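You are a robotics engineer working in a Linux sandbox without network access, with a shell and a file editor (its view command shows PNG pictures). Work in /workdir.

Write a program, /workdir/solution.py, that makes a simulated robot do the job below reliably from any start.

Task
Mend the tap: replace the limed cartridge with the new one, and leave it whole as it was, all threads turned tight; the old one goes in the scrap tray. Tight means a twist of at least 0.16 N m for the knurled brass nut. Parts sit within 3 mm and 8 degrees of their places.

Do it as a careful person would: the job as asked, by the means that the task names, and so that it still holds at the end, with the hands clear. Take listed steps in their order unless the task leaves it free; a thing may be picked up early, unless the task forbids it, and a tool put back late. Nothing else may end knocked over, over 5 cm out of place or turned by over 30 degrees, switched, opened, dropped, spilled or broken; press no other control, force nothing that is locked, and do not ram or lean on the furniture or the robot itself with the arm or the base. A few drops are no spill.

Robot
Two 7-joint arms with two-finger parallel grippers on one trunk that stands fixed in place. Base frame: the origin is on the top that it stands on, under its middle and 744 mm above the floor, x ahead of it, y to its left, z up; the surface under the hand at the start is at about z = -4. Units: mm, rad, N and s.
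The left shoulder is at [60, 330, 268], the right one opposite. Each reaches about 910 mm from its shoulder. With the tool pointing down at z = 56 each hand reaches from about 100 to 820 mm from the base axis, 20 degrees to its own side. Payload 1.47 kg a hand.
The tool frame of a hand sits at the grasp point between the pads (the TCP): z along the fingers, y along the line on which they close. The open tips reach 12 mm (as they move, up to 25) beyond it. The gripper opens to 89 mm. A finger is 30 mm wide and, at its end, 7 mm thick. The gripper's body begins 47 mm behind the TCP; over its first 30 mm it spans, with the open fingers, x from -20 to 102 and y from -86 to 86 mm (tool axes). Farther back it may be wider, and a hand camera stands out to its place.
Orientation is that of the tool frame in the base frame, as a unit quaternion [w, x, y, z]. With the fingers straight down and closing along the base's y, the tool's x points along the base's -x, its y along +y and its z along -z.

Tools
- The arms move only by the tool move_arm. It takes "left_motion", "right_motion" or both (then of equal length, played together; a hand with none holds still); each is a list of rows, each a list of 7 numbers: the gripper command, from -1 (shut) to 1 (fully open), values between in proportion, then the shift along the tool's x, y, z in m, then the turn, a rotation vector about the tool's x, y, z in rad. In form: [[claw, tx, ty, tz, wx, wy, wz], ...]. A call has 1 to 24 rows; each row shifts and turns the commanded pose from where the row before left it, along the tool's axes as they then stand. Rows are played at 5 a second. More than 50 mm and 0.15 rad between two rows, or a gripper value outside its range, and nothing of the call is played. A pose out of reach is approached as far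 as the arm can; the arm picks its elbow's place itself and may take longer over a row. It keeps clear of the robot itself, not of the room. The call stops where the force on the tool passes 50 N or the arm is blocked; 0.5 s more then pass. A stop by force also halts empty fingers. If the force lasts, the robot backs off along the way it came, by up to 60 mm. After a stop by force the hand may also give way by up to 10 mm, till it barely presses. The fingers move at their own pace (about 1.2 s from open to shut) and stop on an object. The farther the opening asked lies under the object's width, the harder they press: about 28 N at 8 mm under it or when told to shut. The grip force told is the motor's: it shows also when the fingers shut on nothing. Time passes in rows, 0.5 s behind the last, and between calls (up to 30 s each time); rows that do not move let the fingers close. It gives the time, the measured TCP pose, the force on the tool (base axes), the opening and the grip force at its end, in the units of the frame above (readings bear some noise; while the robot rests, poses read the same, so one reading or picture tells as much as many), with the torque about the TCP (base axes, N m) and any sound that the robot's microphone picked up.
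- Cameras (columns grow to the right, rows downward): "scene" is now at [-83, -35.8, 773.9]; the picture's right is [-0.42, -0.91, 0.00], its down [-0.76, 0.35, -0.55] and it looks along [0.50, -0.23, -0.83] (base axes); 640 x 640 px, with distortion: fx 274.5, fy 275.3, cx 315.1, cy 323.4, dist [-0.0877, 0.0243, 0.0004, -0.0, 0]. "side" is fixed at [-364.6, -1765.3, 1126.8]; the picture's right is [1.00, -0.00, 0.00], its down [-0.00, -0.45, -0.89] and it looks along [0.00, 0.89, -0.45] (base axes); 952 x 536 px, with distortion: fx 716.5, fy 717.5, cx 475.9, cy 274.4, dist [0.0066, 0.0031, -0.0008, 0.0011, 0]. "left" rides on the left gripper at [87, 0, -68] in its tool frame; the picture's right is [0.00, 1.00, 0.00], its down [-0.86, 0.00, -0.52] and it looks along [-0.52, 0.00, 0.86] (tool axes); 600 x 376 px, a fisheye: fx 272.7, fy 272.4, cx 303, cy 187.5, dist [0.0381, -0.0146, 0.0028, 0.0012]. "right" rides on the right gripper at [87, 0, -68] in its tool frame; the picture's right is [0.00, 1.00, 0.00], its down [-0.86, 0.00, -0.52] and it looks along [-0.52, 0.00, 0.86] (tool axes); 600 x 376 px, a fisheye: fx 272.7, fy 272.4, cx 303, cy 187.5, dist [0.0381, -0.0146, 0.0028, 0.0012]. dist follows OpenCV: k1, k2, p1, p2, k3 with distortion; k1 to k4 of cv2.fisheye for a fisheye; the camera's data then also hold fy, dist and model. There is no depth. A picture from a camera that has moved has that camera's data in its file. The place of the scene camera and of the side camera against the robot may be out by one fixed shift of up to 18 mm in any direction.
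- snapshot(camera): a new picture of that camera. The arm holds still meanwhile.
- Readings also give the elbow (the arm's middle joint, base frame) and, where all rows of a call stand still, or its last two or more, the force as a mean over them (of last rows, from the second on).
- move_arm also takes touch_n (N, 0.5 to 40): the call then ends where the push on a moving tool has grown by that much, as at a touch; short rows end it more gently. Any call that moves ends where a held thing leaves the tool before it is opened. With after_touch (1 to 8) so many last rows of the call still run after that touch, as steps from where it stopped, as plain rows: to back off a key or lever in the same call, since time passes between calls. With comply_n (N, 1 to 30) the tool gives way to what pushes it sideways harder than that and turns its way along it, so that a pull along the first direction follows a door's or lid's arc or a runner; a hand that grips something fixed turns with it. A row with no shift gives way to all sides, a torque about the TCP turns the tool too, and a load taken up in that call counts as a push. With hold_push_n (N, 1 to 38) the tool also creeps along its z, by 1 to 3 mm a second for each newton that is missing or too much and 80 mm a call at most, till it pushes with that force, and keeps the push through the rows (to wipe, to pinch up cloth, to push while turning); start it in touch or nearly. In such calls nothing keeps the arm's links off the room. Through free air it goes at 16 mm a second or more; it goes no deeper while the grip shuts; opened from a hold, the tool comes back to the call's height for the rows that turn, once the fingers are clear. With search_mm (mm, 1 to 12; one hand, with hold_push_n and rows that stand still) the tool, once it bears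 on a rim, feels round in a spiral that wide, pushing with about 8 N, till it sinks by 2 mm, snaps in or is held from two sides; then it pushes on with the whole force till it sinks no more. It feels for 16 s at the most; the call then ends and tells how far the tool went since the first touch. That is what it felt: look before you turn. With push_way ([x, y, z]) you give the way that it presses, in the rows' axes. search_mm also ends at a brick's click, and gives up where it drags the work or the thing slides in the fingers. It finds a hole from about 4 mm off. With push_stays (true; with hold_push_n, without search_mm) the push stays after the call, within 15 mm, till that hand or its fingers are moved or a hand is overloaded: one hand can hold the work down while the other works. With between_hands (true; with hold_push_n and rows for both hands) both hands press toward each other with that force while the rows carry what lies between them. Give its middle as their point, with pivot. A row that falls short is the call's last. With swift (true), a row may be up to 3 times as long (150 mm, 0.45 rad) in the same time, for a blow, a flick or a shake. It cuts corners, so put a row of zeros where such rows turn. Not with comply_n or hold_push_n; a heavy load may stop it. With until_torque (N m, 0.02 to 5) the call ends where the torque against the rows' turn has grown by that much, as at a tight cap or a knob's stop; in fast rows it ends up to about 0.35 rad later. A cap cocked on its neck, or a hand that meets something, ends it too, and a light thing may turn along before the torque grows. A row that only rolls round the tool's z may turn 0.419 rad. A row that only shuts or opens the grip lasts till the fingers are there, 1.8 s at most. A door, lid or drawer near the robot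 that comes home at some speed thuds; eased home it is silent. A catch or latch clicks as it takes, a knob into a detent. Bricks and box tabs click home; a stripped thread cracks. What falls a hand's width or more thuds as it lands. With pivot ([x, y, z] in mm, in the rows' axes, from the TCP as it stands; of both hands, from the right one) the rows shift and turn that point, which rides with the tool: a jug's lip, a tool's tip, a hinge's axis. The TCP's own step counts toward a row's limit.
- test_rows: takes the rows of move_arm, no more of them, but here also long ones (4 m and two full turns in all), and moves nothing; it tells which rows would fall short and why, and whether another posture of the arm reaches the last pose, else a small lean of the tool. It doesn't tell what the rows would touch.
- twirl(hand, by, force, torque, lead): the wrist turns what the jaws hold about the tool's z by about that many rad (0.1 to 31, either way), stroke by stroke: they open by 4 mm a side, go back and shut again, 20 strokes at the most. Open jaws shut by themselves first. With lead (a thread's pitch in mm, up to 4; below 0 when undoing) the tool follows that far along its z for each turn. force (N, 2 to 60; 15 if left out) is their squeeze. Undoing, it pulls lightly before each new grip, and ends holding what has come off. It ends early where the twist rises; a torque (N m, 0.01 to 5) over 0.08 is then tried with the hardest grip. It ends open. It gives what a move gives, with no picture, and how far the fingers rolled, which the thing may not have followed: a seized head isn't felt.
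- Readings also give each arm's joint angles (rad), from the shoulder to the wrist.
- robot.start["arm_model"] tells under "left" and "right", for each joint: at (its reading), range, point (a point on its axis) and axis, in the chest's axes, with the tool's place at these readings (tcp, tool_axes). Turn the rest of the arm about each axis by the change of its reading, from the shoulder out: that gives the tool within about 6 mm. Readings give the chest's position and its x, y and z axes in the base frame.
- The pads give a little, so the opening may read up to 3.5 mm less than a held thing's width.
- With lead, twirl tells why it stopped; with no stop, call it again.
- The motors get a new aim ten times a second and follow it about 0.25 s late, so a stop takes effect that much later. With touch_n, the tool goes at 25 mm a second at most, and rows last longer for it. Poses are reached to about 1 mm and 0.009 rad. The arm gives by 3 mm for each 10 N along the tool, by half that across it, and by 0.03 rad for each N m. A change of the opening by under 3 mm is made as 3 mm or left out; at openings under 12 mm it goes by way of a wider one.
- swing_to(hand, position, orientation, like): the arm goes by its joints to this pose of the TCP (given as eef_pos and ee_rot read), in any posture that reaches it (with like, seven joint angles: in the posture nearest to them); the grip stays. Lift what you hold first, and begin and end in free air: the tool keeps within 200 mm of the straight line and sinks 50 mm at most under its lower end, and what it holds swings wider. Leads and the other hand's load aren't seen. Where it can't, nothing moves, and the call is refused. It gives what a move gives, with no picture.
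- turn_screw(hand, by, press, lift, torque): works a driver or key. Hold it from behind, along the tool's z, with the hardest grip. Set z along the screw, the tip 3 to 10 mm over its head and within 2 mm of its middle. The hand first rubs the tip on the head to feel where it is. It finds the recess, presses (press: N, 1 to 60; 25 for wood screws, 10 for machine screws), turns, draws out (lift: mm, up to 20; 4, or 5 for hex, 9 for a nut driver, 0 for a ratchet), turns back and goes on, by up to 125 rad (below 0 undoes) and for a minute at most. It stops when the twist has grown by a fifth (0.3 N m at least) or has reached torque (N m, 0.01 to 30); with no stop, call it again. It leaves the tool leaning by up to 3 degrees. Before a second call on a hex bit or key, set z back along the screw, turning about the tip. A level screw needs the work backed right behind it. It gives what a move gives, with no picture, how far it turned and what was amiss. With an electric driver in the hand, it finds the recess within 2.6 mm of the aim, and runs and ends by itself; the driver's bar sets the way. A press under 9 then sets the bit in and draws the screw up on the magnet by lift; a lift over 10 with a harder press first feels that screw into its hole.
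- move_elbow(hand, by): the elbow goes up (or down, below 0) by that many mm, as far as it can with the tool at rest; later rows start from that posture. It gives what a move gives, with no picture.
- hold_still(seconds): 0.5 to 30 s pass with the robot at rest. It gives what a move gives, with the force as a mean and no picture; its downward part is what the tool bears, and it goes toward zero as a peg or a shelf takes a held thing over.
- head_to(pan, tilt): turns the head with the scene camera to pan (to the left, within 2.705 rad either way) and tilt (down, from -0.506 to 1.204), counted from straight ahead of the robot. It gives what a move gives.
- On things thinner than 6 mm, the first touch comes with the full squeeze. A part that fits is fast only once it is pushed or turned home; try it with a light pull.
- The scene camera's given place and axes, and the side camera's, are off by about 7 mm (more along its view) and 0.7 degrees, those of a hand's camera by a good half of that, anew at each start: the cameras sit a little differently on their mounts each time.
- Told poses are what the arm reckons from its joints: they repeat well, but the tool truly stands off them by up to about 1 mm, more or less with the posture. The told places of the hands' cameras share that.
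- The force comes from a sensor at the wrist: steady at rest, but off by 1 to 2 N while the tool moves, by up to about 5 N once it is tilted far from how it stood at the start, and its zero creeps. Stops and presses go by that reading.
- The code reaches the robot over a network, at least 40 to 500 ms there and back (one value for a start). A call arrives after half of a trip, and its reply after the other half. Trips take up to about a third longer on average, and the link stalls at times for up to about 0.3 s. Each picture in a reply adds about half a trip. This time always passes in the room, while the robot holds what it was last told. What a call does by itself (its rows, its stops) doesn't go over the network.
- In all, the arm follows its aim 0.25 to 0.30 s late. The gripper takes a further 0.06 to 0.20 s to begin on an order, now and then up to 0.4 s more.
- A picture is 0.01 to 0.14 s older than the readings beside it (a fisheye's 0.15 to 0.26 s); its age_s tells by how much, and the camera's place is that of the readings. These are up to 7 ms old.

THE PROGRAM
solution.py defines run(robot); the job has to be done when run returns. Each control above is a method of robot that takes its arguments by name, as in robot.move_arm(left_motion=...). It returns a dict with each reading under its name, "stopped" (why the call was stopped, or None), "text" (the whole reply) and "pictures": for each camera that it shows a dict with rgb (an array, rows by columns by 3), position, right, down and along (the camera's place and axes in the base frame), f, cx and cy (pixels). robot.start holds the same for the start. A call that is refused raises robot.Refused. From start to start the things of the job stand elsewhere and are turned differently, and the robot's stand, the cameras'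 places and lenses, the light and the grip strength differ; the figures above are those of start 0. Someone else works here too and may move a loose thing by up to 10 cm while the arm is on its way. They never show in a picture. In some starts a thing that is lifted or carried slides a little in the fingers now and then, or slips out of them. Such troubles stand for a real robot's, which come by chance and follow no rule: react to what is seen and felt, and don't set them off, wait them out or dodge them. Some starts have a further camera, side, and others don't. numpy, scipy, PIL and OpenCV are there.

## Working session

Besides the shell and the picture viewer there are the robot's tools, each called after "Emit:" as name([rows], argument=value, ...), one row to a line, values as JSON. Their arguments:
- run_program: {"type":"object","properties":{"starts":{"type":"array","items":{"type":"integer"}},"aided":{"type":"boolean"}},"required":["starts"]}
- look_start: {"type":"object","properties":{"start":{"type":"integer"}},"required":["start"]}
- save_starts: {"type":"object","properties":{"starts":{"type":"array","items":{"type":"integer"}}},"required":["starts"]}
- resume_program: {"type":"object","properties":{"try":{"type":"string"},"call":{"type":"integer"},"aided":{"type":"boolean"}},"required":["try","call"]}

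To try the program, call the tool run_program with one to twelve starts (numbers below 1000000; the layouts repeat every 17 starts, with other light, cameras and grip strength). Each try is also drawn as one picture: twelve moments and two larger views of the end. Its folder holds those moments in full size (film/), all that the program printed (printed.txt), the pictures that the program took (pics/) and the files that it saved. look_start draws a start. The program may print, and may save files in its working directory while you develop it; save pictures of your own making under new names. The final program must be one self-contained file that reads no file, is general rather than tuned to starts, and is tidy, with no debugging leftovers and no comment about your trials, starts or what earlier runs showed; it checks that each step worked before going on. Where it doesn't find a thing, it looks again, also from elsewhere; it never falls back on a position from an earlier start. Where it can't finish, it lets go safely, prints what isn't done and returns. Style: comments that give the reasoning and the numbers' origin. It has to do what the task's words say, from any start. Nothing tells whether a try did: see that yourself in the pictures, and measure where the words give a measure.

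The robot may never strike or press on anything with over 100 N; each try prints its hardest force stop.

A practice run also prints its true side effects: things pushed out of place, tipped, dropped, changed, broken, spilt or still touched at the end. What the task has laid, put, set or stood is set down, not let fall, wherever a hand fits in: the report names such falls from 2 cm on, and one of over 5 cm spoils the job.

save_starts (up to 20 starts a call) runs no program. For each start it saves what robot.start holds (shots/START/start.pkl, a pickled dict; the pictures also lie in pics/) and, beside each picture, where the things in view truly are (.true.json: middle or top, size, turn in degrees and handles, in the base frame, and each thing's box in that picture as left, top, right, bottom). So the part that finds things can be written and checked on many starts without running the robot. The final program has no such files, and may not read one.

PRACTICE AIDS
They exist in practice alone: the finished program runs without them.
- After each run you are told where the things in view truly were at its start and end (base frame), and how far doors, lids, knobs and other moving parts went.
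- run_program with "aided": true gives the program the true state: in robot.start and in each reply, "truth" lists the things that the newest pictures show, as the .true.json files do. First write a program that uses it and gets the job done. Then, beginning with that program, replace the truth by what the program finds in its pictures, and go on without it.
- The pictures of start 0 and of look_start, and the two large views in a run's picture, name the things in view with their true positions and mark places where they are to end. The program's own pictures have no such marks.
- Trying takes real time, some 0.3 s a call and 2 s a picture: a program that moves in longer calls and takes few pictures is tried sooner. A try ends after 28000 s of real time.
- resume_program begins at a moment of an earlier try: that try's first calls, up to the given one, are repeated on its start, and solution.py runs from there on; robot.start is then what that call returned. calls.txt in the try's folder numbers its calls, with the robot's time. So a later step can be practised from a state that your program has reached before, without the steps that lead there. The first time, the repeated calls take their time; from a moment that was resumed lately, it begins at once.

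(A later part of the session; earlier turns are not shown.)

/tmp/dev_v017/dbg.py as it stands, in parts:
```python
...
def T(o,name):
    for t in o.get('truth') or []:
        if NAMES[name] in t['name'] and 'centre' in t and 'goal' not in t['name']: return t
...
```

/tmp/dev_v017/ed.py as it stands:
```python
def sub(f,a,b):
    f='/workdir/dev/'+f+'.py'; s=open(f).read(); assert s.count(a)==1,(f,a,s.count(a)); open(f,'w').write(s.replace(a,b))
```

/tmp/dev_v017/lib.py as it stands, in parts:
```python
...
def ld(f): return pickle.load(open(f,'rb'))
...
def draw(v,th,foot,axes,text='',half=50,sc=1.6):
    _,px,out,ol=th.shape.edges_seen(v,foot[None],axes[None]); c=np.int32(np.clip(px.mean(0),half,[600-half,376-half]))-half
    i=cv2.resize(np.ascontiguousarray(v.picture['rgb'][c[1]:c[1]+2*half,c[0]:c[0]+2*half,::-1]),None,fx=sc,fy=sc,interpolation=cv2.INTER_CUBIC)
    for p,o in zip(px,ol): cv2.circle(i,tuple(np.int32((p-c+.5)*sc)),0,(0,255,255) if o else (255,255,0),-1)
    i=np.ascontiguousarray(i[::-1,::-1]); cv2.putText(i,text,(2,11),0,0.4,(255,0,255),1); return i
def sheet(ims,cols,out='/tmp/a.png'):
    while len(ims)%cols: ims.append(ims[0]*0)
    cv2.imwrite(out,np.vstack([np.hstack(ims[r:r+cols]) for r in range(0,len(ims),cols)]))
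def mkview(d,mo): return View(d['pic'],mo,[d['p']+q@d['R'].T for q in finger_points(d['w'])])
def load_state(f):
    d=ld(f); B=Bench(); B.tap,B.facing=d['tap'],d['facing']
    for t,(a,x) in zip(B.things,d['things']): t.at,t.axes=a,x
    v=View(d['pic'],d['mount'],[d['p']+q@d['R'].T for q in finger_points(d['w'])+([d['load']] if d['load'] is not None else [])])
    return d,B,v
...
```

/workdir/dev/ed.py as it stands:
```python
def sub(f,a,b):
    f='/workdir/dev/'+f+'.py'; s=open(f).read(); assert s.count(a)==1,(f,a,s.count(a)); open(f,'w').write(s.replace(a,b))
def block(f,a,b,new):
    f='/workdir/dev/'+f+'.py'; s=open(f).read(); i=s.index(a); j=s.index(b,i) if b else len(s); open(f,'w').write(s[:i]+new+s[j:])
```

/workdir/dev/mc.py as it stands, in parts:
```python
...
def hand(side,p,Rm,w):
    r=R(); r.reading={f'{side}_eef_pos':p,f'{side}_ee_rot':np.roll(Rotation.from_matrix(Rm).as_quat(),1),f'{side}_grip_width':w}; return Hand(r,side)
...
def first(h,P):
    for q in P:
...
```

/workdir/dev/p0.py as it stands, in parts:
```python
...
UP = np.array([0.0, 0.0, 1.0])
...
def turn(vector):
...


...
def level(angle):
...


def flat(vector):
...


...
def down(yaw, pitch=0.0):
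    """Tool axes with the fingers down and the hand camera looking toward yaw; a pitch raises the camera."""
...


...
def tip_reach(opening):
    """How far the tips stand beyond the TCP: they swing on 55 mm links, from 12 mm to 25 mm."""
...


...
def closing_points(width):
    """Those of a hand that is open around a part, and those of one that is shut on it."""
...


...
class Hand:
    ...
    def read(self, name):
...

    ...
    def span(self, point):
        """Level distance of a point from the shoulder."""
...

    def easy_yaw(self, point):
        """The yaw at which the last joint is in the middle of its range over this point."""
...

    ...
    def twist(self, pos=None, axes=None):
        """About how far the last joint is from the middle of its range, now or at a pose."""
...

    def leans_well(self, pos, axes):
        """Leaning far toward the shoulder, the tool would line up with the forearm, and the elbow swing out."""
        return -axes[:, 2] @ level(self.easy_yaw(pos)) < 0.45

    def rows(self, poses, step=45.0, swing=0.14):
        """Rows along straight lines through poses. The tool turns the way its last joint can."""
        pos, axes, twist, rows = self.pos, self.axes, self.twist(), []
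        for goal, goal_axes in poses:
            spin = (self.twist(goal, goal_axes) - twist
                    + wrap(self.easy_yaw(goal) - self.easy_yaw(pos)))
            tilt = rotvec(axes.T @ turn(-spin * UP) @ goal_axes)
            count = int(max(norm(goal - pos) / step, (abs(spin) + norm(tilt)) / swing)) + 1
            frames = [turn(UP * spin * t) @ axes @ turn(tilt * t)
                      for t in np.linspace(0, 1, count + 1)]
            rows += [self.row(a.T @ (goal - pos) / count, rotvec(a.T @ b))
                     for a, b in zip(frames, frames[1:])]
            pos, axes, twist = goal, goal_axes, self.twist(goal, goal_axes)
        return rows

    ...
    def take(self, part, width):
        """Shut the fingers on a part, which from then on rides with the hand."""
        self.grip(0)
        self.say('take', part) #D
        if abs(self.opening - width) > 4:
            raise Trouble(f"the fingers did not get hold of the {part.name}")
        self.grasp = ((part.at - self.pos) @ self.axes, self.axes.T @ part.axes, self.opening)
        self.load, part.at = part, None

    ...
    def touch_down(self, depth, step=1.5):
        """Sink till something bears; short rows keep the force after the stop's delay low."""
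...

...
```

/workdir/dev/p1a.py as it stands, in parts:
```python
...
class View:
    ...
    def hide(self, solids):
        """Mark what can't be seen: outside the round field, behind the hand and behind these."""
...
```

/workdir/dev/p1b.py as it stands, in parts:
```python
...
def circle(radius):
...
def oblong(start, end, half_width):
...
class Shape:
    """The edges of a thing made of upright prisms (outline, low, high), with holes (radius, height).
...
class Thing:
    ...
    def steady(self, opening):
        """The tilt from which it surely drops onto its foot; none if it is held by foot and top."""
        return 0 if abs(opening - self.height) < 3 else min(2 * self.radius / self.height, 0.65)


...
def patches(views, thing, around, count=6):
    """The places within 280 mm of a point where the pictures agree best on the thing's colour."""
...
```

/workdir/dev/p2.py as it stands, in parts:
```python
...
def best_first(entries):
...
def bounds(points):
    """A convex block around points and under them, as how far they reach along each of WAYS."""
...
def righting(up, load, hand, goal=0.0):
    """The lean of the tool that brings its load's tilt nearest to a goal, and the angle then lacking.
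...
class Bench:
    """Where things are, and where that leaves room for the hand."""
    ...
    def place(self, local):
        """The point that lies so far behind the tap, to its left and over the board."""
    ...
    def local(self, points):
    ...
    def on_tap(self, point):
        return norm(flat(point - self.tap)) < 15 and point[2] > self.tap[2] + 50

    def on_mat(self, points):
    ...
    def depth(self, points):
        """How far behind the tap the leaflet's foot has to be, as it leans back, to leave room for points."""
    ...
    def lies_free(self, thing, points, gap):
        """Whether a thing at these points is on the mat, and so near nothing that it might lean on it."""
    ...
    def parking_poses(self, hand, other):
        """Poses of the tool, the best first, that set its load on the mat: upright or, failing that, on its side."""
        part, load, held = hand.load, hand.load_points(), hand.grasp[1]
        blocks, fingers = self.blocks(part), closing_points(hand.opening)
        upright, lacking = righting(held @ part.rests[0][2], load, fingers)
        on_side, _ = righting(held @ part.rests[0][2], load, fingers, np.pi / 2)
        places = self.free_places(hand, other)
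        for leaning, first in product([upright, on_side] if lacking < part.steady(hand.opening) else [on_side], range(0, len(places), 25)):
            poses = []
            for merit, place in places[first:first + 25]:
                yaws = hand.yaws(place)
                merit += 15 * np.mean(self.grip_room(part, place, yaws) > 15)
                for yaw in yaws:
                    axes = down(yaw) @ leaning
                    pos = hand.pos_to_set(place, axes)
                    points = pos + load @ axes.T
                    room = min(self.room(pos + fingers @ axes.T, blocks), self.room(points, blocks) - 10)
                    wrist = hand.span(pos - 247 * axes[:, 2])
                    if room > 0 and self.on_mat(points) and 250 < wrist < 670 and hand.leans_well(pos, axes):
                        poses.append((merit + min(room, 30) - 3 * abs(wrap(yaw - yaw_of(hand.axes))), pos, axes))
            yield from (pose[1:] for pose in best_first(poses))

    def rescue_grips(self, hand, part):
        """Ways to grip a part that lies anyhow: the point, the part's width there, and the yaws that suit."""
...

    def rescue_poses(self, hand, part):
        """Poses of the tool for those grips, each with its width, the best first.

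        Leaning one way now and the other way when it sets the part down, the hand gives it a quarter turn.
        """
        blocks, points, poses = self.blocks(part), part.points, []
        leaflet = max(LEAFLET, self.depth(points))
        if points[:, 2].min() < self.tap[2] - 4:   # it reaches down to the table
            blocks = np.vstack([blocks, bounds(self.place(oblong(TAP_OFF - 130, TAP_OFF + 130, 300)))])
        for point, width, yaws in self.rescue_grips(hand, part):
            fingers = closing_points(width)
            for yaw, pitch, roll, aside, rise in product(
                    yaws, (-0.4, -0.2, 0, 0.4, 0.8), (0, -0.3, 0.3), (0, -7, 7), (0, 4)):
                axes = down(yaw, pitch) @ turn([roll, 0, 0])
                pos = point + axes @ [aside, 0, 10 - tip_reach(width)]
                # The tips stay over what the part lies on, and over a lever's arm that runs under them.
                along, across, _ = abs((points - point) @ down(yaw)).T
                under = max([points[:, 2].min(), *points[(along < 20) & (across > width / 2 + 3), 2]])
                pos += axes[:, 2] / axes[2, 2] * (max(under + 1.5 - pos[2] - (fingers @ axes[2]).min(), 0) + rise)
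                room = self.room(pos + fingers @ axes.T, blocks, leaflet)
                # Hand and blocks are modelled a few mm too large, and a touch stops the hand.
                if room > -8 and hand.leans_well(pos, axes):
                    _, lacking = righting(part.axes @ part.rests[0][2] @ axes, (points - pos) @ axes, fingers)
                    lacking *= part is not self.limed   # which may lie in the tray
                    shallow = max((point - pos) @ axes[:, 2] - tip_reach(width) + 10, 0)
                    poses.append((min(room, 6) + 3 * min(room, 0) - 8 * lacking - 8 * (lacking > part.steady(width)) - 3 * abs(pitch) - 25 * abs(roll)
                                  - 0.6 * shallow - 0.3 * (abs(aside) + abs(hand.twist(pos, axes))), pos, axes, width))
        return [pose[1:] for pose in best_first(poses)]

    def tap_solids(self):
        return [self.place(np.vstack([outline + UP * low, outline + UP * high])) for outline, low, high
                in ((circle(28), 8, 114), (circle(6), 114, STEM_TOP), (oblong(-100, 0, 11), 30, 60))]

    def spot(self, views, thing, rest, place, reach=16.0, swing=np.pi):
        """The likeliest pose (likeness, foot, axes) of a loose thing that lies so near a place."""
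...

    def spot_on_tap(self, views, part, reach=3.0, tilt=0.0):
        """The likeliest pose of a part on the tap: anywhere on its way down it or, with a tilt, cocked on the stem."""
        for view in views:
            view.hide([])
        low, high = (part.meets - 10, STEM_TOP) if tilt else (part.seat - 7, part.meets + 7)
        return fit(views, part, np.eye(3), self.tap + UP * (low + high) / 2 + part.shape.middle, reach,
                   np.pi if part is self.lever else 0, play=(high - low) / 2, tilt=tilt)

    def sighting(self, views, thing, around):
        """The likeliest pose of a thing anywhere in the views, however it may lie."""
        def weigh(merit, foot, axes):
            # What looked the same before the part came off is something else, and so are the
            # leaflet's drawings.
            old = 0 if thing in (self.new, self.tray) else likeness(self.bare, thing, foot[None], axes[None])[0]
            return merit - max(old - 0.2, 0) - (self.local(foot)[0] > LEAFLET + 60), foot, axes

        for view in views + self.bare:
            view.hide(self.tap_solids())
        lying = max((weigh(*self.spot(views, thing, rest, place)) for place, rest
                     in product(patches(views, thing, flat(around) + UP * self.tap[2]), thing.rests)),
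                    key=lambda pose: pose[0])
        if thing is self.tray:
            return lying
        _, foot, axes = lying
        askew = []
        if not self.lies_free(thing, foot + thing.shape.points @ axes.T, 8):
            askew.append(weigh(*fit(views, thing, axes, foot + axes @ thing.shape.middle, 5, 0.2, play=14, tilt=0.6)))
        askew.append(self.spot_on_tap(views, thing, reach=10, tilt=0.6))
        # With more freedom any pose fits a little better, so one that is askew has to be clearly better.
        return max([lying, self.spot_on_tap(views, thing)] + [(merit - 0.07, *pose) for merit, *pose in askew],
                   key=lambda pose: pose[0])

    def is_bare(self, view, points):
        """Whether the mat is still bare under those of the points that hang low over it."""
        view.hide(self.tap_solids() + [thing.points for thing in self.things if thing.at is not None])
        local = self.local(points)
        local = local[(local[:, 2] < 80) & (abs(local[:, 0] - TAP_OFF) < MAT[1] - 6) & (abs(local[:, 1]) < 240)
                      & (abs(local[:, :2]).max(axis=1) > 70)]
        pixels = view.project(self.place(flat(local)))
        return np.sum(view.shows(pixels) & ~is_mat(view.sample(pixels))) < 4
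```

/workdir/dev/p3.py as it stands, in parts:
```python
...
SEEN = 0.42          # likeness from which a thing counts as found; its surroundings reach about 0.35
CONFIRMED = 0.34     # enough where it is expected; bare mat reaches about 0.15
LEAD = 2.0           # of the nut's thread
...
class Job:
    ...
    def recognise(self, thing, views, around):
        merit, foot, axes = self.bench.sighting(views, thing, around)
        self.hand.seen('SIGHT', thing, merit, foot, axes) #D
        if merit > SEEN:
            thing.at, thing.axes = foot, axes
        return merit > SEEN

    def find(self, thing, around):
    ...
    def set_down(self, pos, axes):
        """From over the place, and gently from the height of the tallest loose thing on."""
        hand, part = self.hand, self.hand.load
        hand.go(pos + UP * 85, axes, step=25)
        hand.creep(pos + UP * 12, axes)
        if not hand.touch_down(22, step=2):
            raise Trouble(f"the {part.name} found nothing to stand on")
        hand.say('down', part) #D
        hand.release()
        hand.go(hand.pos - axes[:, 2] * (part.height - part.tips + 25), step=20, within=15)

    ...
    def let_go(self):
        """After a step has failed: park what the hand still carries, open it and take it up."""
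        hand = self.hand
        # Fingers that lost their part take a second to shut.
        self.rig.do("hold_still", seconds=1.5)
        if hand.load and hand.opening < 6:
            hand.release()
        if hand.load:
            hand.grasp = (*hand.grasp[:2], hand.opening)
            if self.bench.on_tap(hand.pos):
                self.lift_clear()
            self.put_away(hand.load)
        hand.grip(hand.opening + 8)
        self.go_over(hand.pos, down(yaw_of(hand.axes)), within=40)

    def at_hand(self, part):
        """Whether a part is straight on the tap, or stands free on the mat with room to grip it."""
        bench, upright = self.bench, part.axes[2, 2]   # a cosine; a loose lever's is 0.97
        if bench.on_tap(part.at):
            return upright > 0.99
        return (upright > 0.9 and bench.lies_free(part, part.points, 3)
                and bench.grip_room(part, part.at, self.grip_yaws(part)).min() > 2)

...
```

View /tmp/a.png

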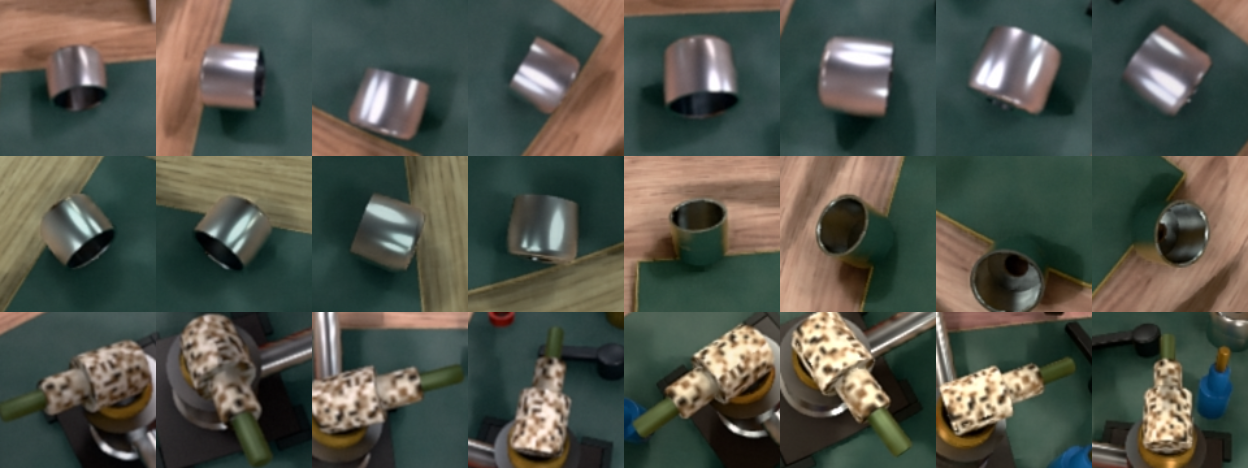

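```bash
cd /workdir && python - <<'E'
exec(open('dev/ed.py').read())
block('p0',"    def leans_well(","    def rows(",'''    def suits(self, pos, axes):
        """Whether the arm is at ease in a low pose: the wrist in reach, ahead of the trunk, and bent.

        Leaning toward the shoulder by about 0.7 rad for each metre of span, the tool lines up with
        the forearm; the joints then swing round and the tool strays from its path.
        """
        wrist = pos - 247 * axes[:, 2]
        toward = -axes[:, 2] @ level(self.easy_yaw(pos))
        return 230 < self.span(wrist) < 700 and wrist[0] > 130 and toward < self.span(pos) / 2000

''')
sub('p0',"abs(self.opening - width) > 4:","abs(self.opening - width) > 5:")
sub('p2','''                    wrist = hand.span(pos - 247 * axes[:, 2])
                    if room > 0 and self.on_mat(points) and 250 < wrist < 670 and hand.leans_well(pos, axes):
''','''                    if room > 0 and self.on_mat(points) and hand.suits(pos, axes):
''')
sub('p1b',"min(2 * self.radius / self.height, 0.65)","min(2.2 * self.radius / self.height, 0.75)")
block('p2',"    def rescue_poses(","    def tap_solids(",'''    def grip_flaws(self, part, point, width, pos, axes):
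        """What speaks against gripping a point of a part from a pose, on the scale of mm of missing room."""
        shallow = max((point - pos) @ axes[:, 2] - tip_reach(width) + 10, 0)
        skew = np.arcsin(abs(axes[:, 1] @ part.axes[:, 2]) * 0.9999)
        flaws = 0.6 * shallow + (width + 30) * min(skew, np.pi / 2 - skew)
        if part is self.limed:   # it may lie in the tray
            return flaws
        _, lacking = righting(part.axes @ part.rests[0][2] @ axes, (part.points - pos) @ axes, closing_points(width))
        return flaws + 8 * lacking + 8 * (lacking > part.steady(width) - 0.06)

    def rescue_poses(self, hand, part):
        """Poses of the tool for those grips, each with its width, the best first.

        Leaning one way now and the other way when it sets the part down, the hand gives it a quarter turn.
        """
        blocks, points, poses = self.blocks(part), part.points, []
        leaflet = max(LEAFLET, self.depth(points))
        if points[:, 2].min() < self.tap[2] - 4:   # it reaches down to the table
            blocks = np.vstack([blocks, bounds(self.place(oblong(TAP_OFF - 130, TAP_OFF + 130, 300)))])
        for point, width, yaws in self.rescue_grips(hand, part):
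            fingers = closing_points(width)
            for yaw, pitch, roll, aside, rise in product(
                    yaws, (-0.4, -0.2, 0, 0.4, 0.8), (0, -0.3, 0.3), (0, -7, 7), (0, 4)):
                axes = down(yaw, pitch) @ turn([roll, 0, 0])
                pos = point + axes @ [aside, 0, 10 - tip_reach(width)]
                # The tips stay over what the part lies on, and over a lever's arm that runs under them.
                along, across, _ = abs((points - point) @ down(yaw)).T
                under = max([points[:, 2].min(), *points[(along < 20) & (across > width / 2 + 3), 2]])
                pos += axes[:, 2] / axes[2, 2] * (max(under + 1.5 - pos[2] - (fingers @ axes[2]).min(), 0) + rise)
                room = self.room(pos + fingers @ axes.T, blocks, leaflet)
                # Hand and blocks are modelled a few mm too large, and a touch stops the hand.
                if room > -8 and hand.suits(pos, axes):
                    strain = 3 * abs(pitch) + 15 * abs(roll) + 0.3 * (abs(aside) + abs(hand.twist(pos, axes)))
                    flaws = self.grip_flaws(part, point, width, pos, axes)
                    poses.append((min(room, 6) + 3 * min(room, 0) - strain - flaws, pos, axes, width))
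        return [pose[1:] for pose in best_first(poses)]

''')
block('p2',"    def spot_on_tap(","    def sighting(",'''    def spot_on_tap(self, views, part, reach=3.0):
        """The likeliest pose of a part that is straight on the tap, anywhere on its way down it."""
        for view in views:
            view.hide([])
        middle = self.tap + UP * (part.seat + part.meets) / 2 + part.shape.middle
        return fit(views, part, np.eye(3), middle, reach, np.pi if part is self.lever else 0,
                   play=(part.meets - part.seat) / 2 + 7)

''')
block('p2',"        askew.append(self.spot_on_tap(","    def is_bare(",'''        straight = self.spot_on_tap(views, thing)
        # It may also be cocked on the stem, or wedged in the neck.
        perch = self.tap + UP * (thing.meets + 10)
        askew += [fit(views, thing, rest, perch + abs(rest @ thing.shape.middle) * UP, reach, np.pi, play=30, tilt=0.6)
                  for rest, reach in ((np.eye(3), 10), (thing.rests[-1], 25))]
        # With more freedom any pose fits a little better, so one that is askew has to be clearly better.
        return best_first([lying, straight] + [(merit - 0.07, *pose) for merit, *pose in askew])[0]

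''')
sub('p2','''        lying = max((weigh(*self.spot(views, thing, rest, place)) for place, rest
                     in product(patches(views, thing, flat(around) + UP * self.tap[2]), thing.rests)),
                    key=lambda pose: pose[0])
''','''        guesses = product(thing.rests, patches(views, thing, flat(around) + UP * self.tap[2]))
        lying = best_first(weigh(*self.spot(views, thing, rest, place)) for rest, place in guesses)[0]
''')
sub('p2',"norm(flat(point - self.tap)) < 15 and","norm(flat(point - self.tap)) < 30 and")
sub('p3',"            return upright > 0.99\n","            return upright > 0.99 and norm(flat(part.at - bench.tap)) < 7\n")
sub('p3','''        if merit > SEEN:
            thing.at, thing.axes = foot, axes
        return merit > SEEN
''','''        found = merit > (CONFIRMED if self.bench.lies_free(thing, foot[None], 30) else SEEN)
        if found:
            thing.at, thing.axes = foot, axes
        return found
''')
sub('p3',"# enough where it is expected; bare","# enough where it is expected or nothing else is; bare")
sub('p3','''            hand.grasp = (*hand.grasp[:2], hand.opening)
''','''            # The part may have slid down in the fingers, so it is taken to hang lower from now on.
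            foot, held, _ = hand.grasp
            hand.grasp = (foot - 12 * hand.axes[2], held, hand.opening)
''')
sub('p3',"hand.touch_down(22, step=2)","hand.touch_down(90, step=2)")
E
cat > dev/sights.py <<'E'
import sys
exec(open('/workdir/dev/lib.py').read())
for f in sys.argv[4:]: exec(open(f).read())
K={'limed cartridge':'limed','new cartridge':'new','scrap tray':'tray'}; n=0; bad=0
for d0 in sorted(glob.glob(f'/workdir/runs/{sys.argv[1]}_start*'))[int(sys.argv[3])::2]:
    last=None
    for l in open(d0+'/printed.txt'):
        m=re.match(r'SIGHT (.*) pic (\d+) merit (\S+)',l)
        if not m or int(m[2])<8 or not re.search(sys.argv[2],m[1]): continue
        a=int(m[2]); S=[load_state(f'{d0}/{i:03d}.pkl') for i in range(a-3,a+1)]; d,B,_=S[-1]; part=getattr(B,K.get(m[1],m[1]))
        t=next((T(s[0],m[1]) for s in S if T(s[0],m[1])),None)
        key=(m[1],t and t['centre'])
        if key==last: continue
        last=key
        B.bare=[mkview(ld(f'{d0}/{i:03d}.pkl'),d['mount']) for i in range(2,7)]; t0=time.time()
        mer,foot,ax=B.sighting([s[2] for s in S],part,d['p']); n+=1
        c=foot+ax@[29.5*(m[1]=='lever'),0,part.height/2]; tl=np.degrees(np.arccos(np.clip(ax[2,2],-1,1)))
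        if not t or norm(c-t['centre'])>4 or abs(tl-t['tilt'])>8 or mer<0.47:
            bad+=1; print(d0[14:],a,m[1],f'{mer:.2f} (was {m[3]})',t and (c-t['centre']).round(),round(tl),t and t['tilt'],t and B.local(t['centre']).round(),f'{time.time()-t0:.0f}s',flush=True)
print(n,bad)
E
export OMP_NUM_THREADS=1 OPENBLAS_NUM_THREADS=1; python dev/sights.py '02[78]' . 0 > /tmp/s0 & python dev/sights.py '02[78]' . 1 > /tmp/s1; wait; cat /tmp/s0 /tmp/s1
```

```text
Still running in the background as job /tmp/bash_jobs.1000/5b36815ed84b (pid 9035).
```

```bash
cat /tmp/bash_jobs.1000/5b36815ed84b/std*
```

```text
028_start10 24 cover 0.44 (was 0.44) [-2.  3. -2.] 90 90 [109. 209.  28.] 3s
028_start10 29 cover 0.40 (was 0.39) [-1.  1. -1.] 90 90 [ 61. 220.  27.] 3s
028_start16 65 cover 0.29 (was 0.29) [  49. -244.   -4.] 90 158 [154. 233.  17.] 4s
57 3
027_start12 17 nut 0.44 (was 0.44) [-1. -2. -6.] 180 166 [-76. 136.  23.] 3s
027_start4 15 cover 0.30 (was 0.30) [-877. 2556.  738.] 90 90 [  197. -2612.  -725.] 4s
028_start12 11 cover 0.43 (was 0.43) [-2.  3. -3.] 90 90 [ 97. 236.  28.] 3s
028_start12 42 limed cartridge 0.53 (was 0.53) [20. -8. 37.] 12 107 [-73. -15.  15.] 15s
028_start12 50 limed cartridge 0.38 (was 0.38) [ 19. -17.  -0.] 90 90 [-64. -11.  23.] 17s
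028_start12 160 limed cartridge 0.41 (was 0.38) [-68.  34. -32.] 79 90 [-65. -12.  23.] 16s
028_start3 10 lever 0.45 (was 0.45) [ 1. -0.  2.] 98 90 [-27.  78.  15.] 14s
028_start3 39 cover 0.46 (was 0.46) [-1. -0. -1.] 90 90 [ 13. 148.  26.] 3s
028_start3 43 cover 0.43 (was 0.43) [ 0.  1. -1.] 90 90 [-92. 173.  26.] 4s
028_start3 68 limed cartridge 0.49 (was 0.48) [189.  40.  54.] 125 90 [ -82. -175.   18.] 13s
86 10
```

```bash
cd /workdir && cat > /tmp/t8.py <<'E'
exec(open('/workdir/dev/lib.py').read())
ims=[]
S=[load_state(f'runs/028_start3/{i:03d}.pkl') for i in range(65,69)]; d,B,_=S[-1]; V=[s[2] for s in S]; t=T(d,'limed cartridge')
for v in V: v.hide(B.tap_solids())
print([B.local(p).round()[:2].tolist() for p in patches(V,B.limed,flat(d['p'])+UP*B.tap[2])], B.local(B.tray.at), B.local(T(d,'tray')['centre']))
r=B.spot(V,B.limed,B.limed.rests[1],np.array(t['centre'])); print(r[0]); ims+=[draw(v,B.limed,*r[1:]) for v in V]
cases=[('028_start10',24,1),('028_start10',29,1),('028_start3',43,1),('028_start12',11,1),('028_start3',48,0),('027_start12',12,0),('027_start1',15,0),('028_start16',15,0)]
data=[]
for run,a,k in cases:
    S=[load_state(f'runs/{run}/{i:03d}.pkl') for i in range(a-3,a+1)]; data.append((S[-1][1],[s[2] for s in S],k,np.array(T(S[-1][0],'cover')['centre'])))
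for name,sh in (('old',Bench().cover.shape),('26.5',Shape([(circle(26.5),0,42)],[(10,44),(25,0)])),('26.5 nohole',Shape([(circle(26.5),0,42)],[(10,44)])),('two',Shape([(circle(27),0,36),(circle(23),36,43)],[(10,44)])),('27.5',Shape([(circle(27.5),0,41)],[(10,44)]))):
    o=[]
    for B,V,k,c in data:
        B.cover.shape=sh; r=B.spot(V,B.cover,B.cover.rests[k],c); o.append(f'{r[0]:.2f}/{norm((r[1]+r[2][:,2]*22-c)[:2]):.1f}')
        if name=='old' and len(o) in (2,3,5): ims+=[draw(v,B.cover,*r[1:]) for v in V]
    print(name,*o)
sheet(ims,8)
E
python /tmp/t8.py
```

```text
[[-78.0, -202.0], [-71.0, -387.0], [-120.0, -17.0], [-162.0, -455.0], [138.0, 18.0], [-330.0, -275.0]] [ -47.   -167.16    0.  ] [ -45.55 -167.57   11.48]
0.769507674888702
old 0.44/3.2 0.40/1.4 0.43/0.9 0.43/4.0 0.62/0.5 0.70/1.3 0.74/1.1 0.72/0.5
26.5 0.44/2.0 0.43/1.6 0.46/1.1 0.44/2.2 0.61/0.4 0.69/1.0 0.72/1.3 0.67/0.5
26.5 nohole 0.49/2.3 0.47/1.7 0.47/0.5 0.49/2.3 0.61/0.4 0.69/1.0 0.72/1.3 0.67/0.5
two 0.50/2.9 0.53/3.2 0.50/2.1 0.52/2.7 0.45/0.7 0.48/3.1 0.62/1.5 0.53/0.4
27.5 0.50/1.5 0.48/4.1 0.45/0.7 0.52/1.6 0.55/0.3 0.65/1.5 0.67/1.0 0.59/0.4
```

View /tmp/a.png

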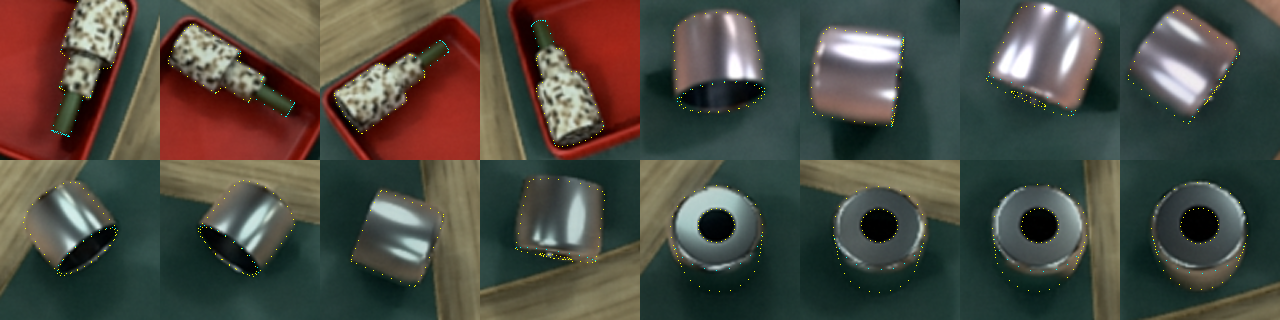

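```bash
cd /workdir && ls && ls dev && wc -l dev/p*.py && cat dev/build.sh && cat dev/p0.py
```

```text
dev
dump.py
pics
runs
shots
solution.py
start0
a1.py
base.py
build.sh
cam.py
chain.sh
col.py
dbg.py
e1.py
e10.py
e2.py
e3.py
e4.py
e5.py
e6.py
e7.py
e8.py
e9.py
ed.py
ev.sh
inject.py
inject2.py
lg.sh
lib.py
m0.py
mc.py
mc.sh
mkcal.py
mont.py
mp.py
old
p0.py
p1a.py
p1b.py
p2.py
p3.py
sights.py
slides.py
stills.py
stub.py
sum.py
t1.py
t2.py
  294 dev/p0.py
  149 dev/p1a.py
  186 dev/p1b.py
  268 dev/p2.py
  608 dev/p3.py
 1505 total
#!/bin/bash
cd /workdir
if [ "$1" = final ]; then cat dev/p0.py dev/p1a.py dev/p1b.py dev/p2.py dev/p3.py | grep -v '#D$' > solution.py
else cat dev/p0.py dev/p1a.py dev/p1b.py dev/p2.py dev/p3.py dev/dbg.py "$@" > solution.py; fi
python -c "import solution; solution.Bench()"; python -m pyflakes solution.py 2>/dev/null; wc -l solution.py
"""Mend the tap: swap its limed cartridge for the new one and put it together again.

The hand that reaches the board best does all the work. Its camera, calibrated on the rim of the
board's mat, finds loose things; the tap's axis, the seats and the nut's tightness are felt.
Lengths are in mm, angles in rad, forces in N. Heights on the tap count from the board's top.
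"""
from dataclasses import dataclass, field
from functools import partial
from itertools import dropwhile, product

import cv2
import numpy as np
from numpy.linalg import norm
from scipy.optimize import least_squares
from scipy.spatial.transform import Rotation

UP = np.array([0.0, 0.0, 1.0])
OPEN = 88.7          # the gripper's widest opening
GAPE = 18.0          # fingers that pass a part are this much wider apart than it is


class Trouble(Exception):
    """A step that did not work out."""


# ---------------------------------------------------------------- geometry

def turn(vector):
    return Rotation.from_rotvec(vector).as_matrix()


def rotvec(matrix):
    return Rotation.from_matrix(matrix).as_rotvec()


def unit(vector):
    return vector / (norm(vector, axis=-1, keepdims=True) + 1e-9)


def wrap(angle):
    return (angle + np.pi) % (2 * np.pi) - np.pi


def heading(vector):
    return np.arctan2(vector[1], vector[0])


def level(angle):
    return np.stack([np.cos(angle), np.sin(angle), 0 * angle], -1)


def flat(vector):
    return np.asarray(vector) * [1.0, 1.0, 0.0]


def lean(toward, angle):
    """The turn that tips an upright thing toward a heading."""
    return turn(level(toward + np.pi / 2) * angle)


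def down(yaw, pitch=0.0):
    """Tool axes with the fingers down and the hand camera looking toward yaw; a pitch raises the camera."""
    return lean(yaw, pitch) @ turn(UP * yaw) @ np.diag([-1.0, 1.0, -1.0])


def yaw_of(axes):
    """Inverse of down(); a lean of the tool is left out."""
    return np.arctan2(-axes[1, 0] - axes[0, 1], axes[1, 1] - axes[0, 0])


def apart(pose, other):
    """How far two poses of the tool differ, at the TCP or 60 mm from it."""
    return max(norm(pose[0] - other[0]), 60 * norm(rotvec(pose[1].T @ other[1])))


def tip_reach(opening):
    """How far the tips stand beyond the TCP: they swing on 55 mm links, from 12 mm to 25 mm."""
    return np.sqrt(55.0 ** 2 - (opening / 2 - 8.9) ** 2) - 30.0


def hand_points(opening):
    """Points, 25 mm apart at most, that fill the gripper and the wrist, in the tool's axes."""
    half, tip = opening / 2, tip_reach(opening)
    boxes = [((-15, 15), (half, half + 7), (tip, tip)),              # fingertip
             ((-15, 15), (half, half + 14), (tip - 38, tip - 20)),   # finger
             ((-18, 18), (half + 10, half + 40), (-47, -18)),        # its links
             ((-30, 38), (0, 56), (-150, -55)),                      # body
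             ((45, 102), (0, 25), (-97, -47)),                       # camera
             ((-60, -60), (0, 30), (-110, -75)),                     # box opposite the camera
             ((-48, 48), (0, 48), (-290, -170))]                     # wrist
    points = np.array([point for box in boxes for point in product(
        *(np.linspace(a, b, int(np.ceil((b - a) / 25)) + 1) for a, b in box))])
    return np.vstack([points, points * [1, -1, 1]])


def closing_points(width):
    """Those of a hand that is open around a part, and those of one that is shut on it."""
    return np.unique(np.vstack([hand_points(min(width + GAPE, OPEN)), hand_points(width)]), axis=0)


def finger_points(opening):
    """Those of hand_points() that the hand's own camera sees, for each finger."""
    return [side[(side[:, 2] >= -47) & (side[:, 0] < 20)] for side in np.split(hand_points(opening), 2)]


# ---------------------------------------------------------------- the arms

class Rig:
    """The robot and its newest readings."""

    def __init__(self, robot):
        self.robot, self.reading = robot, robot.start

    def ask(self, control, **arguments):
        try:
            return getattr(self.robot, control)(**arguments)
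        except self.robot.Refused as refusal:
            raise Trouble(f"the robot refused {control}: {refusal}") from None

    def do(self, control, **arguments):
        self.reading = self.ask(control, **arguments)

    def picture(self, camera):
        return self.ask("snapshot", camera=camera)["pictures"][camera]


class Hand:
    GIVE = np.array([0.15, 0.15, 0.3])   # mm per N with the tool down, from the data sheet

    def __init__(self, rig, side):
        self.rig, self.side = rig, side
        self.sign = 1 if side == "left" else -1
        self.shoulder = np.array([60.0, 330.0 * self.sign, 268.0])
        self.claw, self.zero = 1.0, np.zeros(3)
        self.load = None     # the part in the fingers
        self.grasp = None    # its foot and its axes in the tool's axes, and the opening on it

    def read(self, name):
        return np.array(self.rig.reading[f"{self.side}_{name}"], float)

    @property
    def pos(self):
        return self.read("eef_pos")

    @property
    def axes(self):
        return Rotation.from_quat(np.roll(self.read("ee_rot"), -1)).as_matrix()

    @property
    def force(self):
        return self.read("wrist_force") - self.zero

    @property
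    def opening(self):
        return float(self.read("grip_width"))

    def tare(self):
        self.zero = self.read("wrist_force")

    def span(self, point):
        """Level distance of a point from the shoulder."""
        return norm(flat(point - self.shoulder), axis=-1)

    def easy_yaw(self, point):
        """The yaw at which the last joint is in the middle of its range over this point."""
        return heading(self.shoulder - point)

    def yaws(self, point):
        """The yaws that the last joint allows over a point, eight to a quarter turn."""
        return self.easy_yaw(point) + np.arange(-11, 12) * np.pi / 16

    def twist(self, pos=None, axes=None):
        """About how far the last joint is from the middle of its range, now or at a pose."""
        if pos is not None:
            return wrap(yaw_of(axes) - self.easy_yaw(pos))
        joint = self.sign * self.read("joint angles")[6]
        return joint + wrap(self.twist(self.pos, self.axes) - joint)

    def suits(self, pos, axes):
        """Whether the arm is at ease in a low pose: the wrist in reach, ahead of the trunk, and bent.

        Leaning toward the shoulder by about 0.7 rad for each metre of span, the tool lines up with
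        the forearm; the joints then swing round and the tool strays from its path.
        """
        wrist = pos - 247 * axes[:, 2]
        toward = -axes[:, 2] @ level(self.easy_yaw(pos))
        return 230 < self.span(wrist) < 700 and wrist[0] > 130 and toward < self.span(pos) / 2000

    def rows(self, poses, step=45.0, swing=0.14):
        """Rows along straight lines through poses. The tool turns the way its last joint can."""
        pos, axes, twist, rows = self.pos, self.axes, self.twist(), []
        for goal, goal_axes in poses:
            spin = (self.twist(goal, goal_axes) - twist
                    + wrap(self.easy_yaw(goal) - self.easy_yaw(pos)))
            tilt = rotvec(axes.T @ turn(-spin * UP) @ goal_axes)
            count = int(max(norm(goal - pos) / step, (abs(spin) + norm(tilt)) / swing)) + 1
            frames = [turn(UP * spin * t) @ axes @ turn(tilt * t)
                      for t in np.linspace(0, 1, count + 1)]
            rows += [self.row(a.T @ (goal - pos) / count, rotvec(a.T @ b))
                     for a, b in zip(frames, frames[1:])]
            pos, axes, twist = goal, goal_axes, self.twist(goal, goal_axes)
        return rows

    def row(self, shift=(0, 0, 0), spin=(0, 0, 0)):
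        return [self.claw, *(float(s) / 1000 for s in shift), *map(float, spin)]

    def play(self, rows, **options):
        """Play rows; False if a stop that was asked for ended them. A load is checked each time."""
        for first in range(0, len(rows), 24):
            self.rig.do("move_arm", **{f"{self.side}_motion": rows[first:first + 24]}, **options)
            why = self.rig.reading["stopped"] or ""
            # Empty fingers get this stop too, on leaving a part that they pressed on.
            left = "left the tool" in why
            if self.load and (left or self.opening < self.grasp[2] - 3):
                raise Trouble(f"the {self.load.name} slipped in the fingers")
            if why and not (options or left):
                raise Trouble(f"the {self.side} arm was stopped: {why}")
            if why:
                return False
        return True

    def can_reach(self, poses):
        reply = self.rig.ask("test_rows", **{f"{self.side}_motion": self.rows(poses, 250, 0.6)[:24]})
        return "every row is in reach" in reply["text"]

    def go(self, pos, axes=None, step=45.0, within=3.0):
        """Move through free air. A pose out of reach raises no stop, so the arrival is checked."""
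        axes = self.axes if axes is None else axes
        for _ in range(3):
            self.play(self.rows([(pos, axes)], step))
            miss = apart((self.pos, self.axes), (pos, axes))
            if miss < within:
                return
        if miss > max(within, 3.0):
            raise Trouble(f"the {self.side} arm does not reach {pos.round()}")

    def creep(self, pos, axes):
        """Move where something might be in the way: slowly, and no farther than a light touch."""
        if not self.play(self.rows([(pos, axes)], 10), touch_n=7):
            self.shift(-self.axes[:, 2] * 12)
            raise Trouble("the hand met something on its way")
        if norm(self.pos - pos) > 0.8:
            self.go(pos, axes, within=0.8)

    def shift(self, by, step=45.0, **options):
        count = int(norm(by) / step) + 1
        return self.play([self.row(self.axes.T @ by / count)] * count, **options)

    def roll(self, angle, rise=0.0, step=0.4, **options):
        """Turn about the tool's own axis, anticlockwise as seen from above."""
        count = int(abs(angle) / step) + 1
        return self.play([self.row(-UP * rise / count, -UP * angle / count)] * count, **options)

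    def grip(self, opening):
        claw = float(np.clip(opening / OPEN * 2 - 1, -1, 1))
        if claw != self.claw:
            self.claw = claw
            self.play([self.row()])

    def take(self, part, width):
        """Shut the fingers on a part, which from then on rides with the hand."""
        self.grip(0)
        self.say('take', part) #D
        if abs(self.opening - width) > 5:
            raise Trouble(f"the fingers did not get hold of the {part.name}")
        self.grasp = ((part.at - self.pos) @ self.axes, self.axes.T @ part.axes, self.opening)
        self.load, part.at = part, None

    def release(self):
        part, self.load = self.load, None
        part.at, part.axes = self.pos + self.axes @ self.grasp[0], self.axes @ self.grasp[1]
        self.grip(self.grasp[2] + GAPE)

    def load_points(self):
        return self.grasp[0] + self.load.shape.points @ self.grasp[1].T

    def pos_to_set(self, place, axes):
        """Where the TCP is when, with these tool axes, the load rests on a place."""
        foot, held, _ = self.grasp
        middle = axes @ (foot + held @ self.load.shape.middle)
        return place - flat(middle) - UP * (self.load_points() @ axes[2]).min()

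    def touch_down(self, depth, step=1.5):
        """Sink till something bears; short rows keep the force after the stop's delay low."""
        self.tare()
        return not self.shift(-UP * depth, step, touch_n=2.5)

    def relax(self):
        """Give way till the arm no longer strains against what it holds."""
        for _ in range(3):
            if norm(self.force) > 1.5:
                self.shift(self.force * self.GIVE)
```

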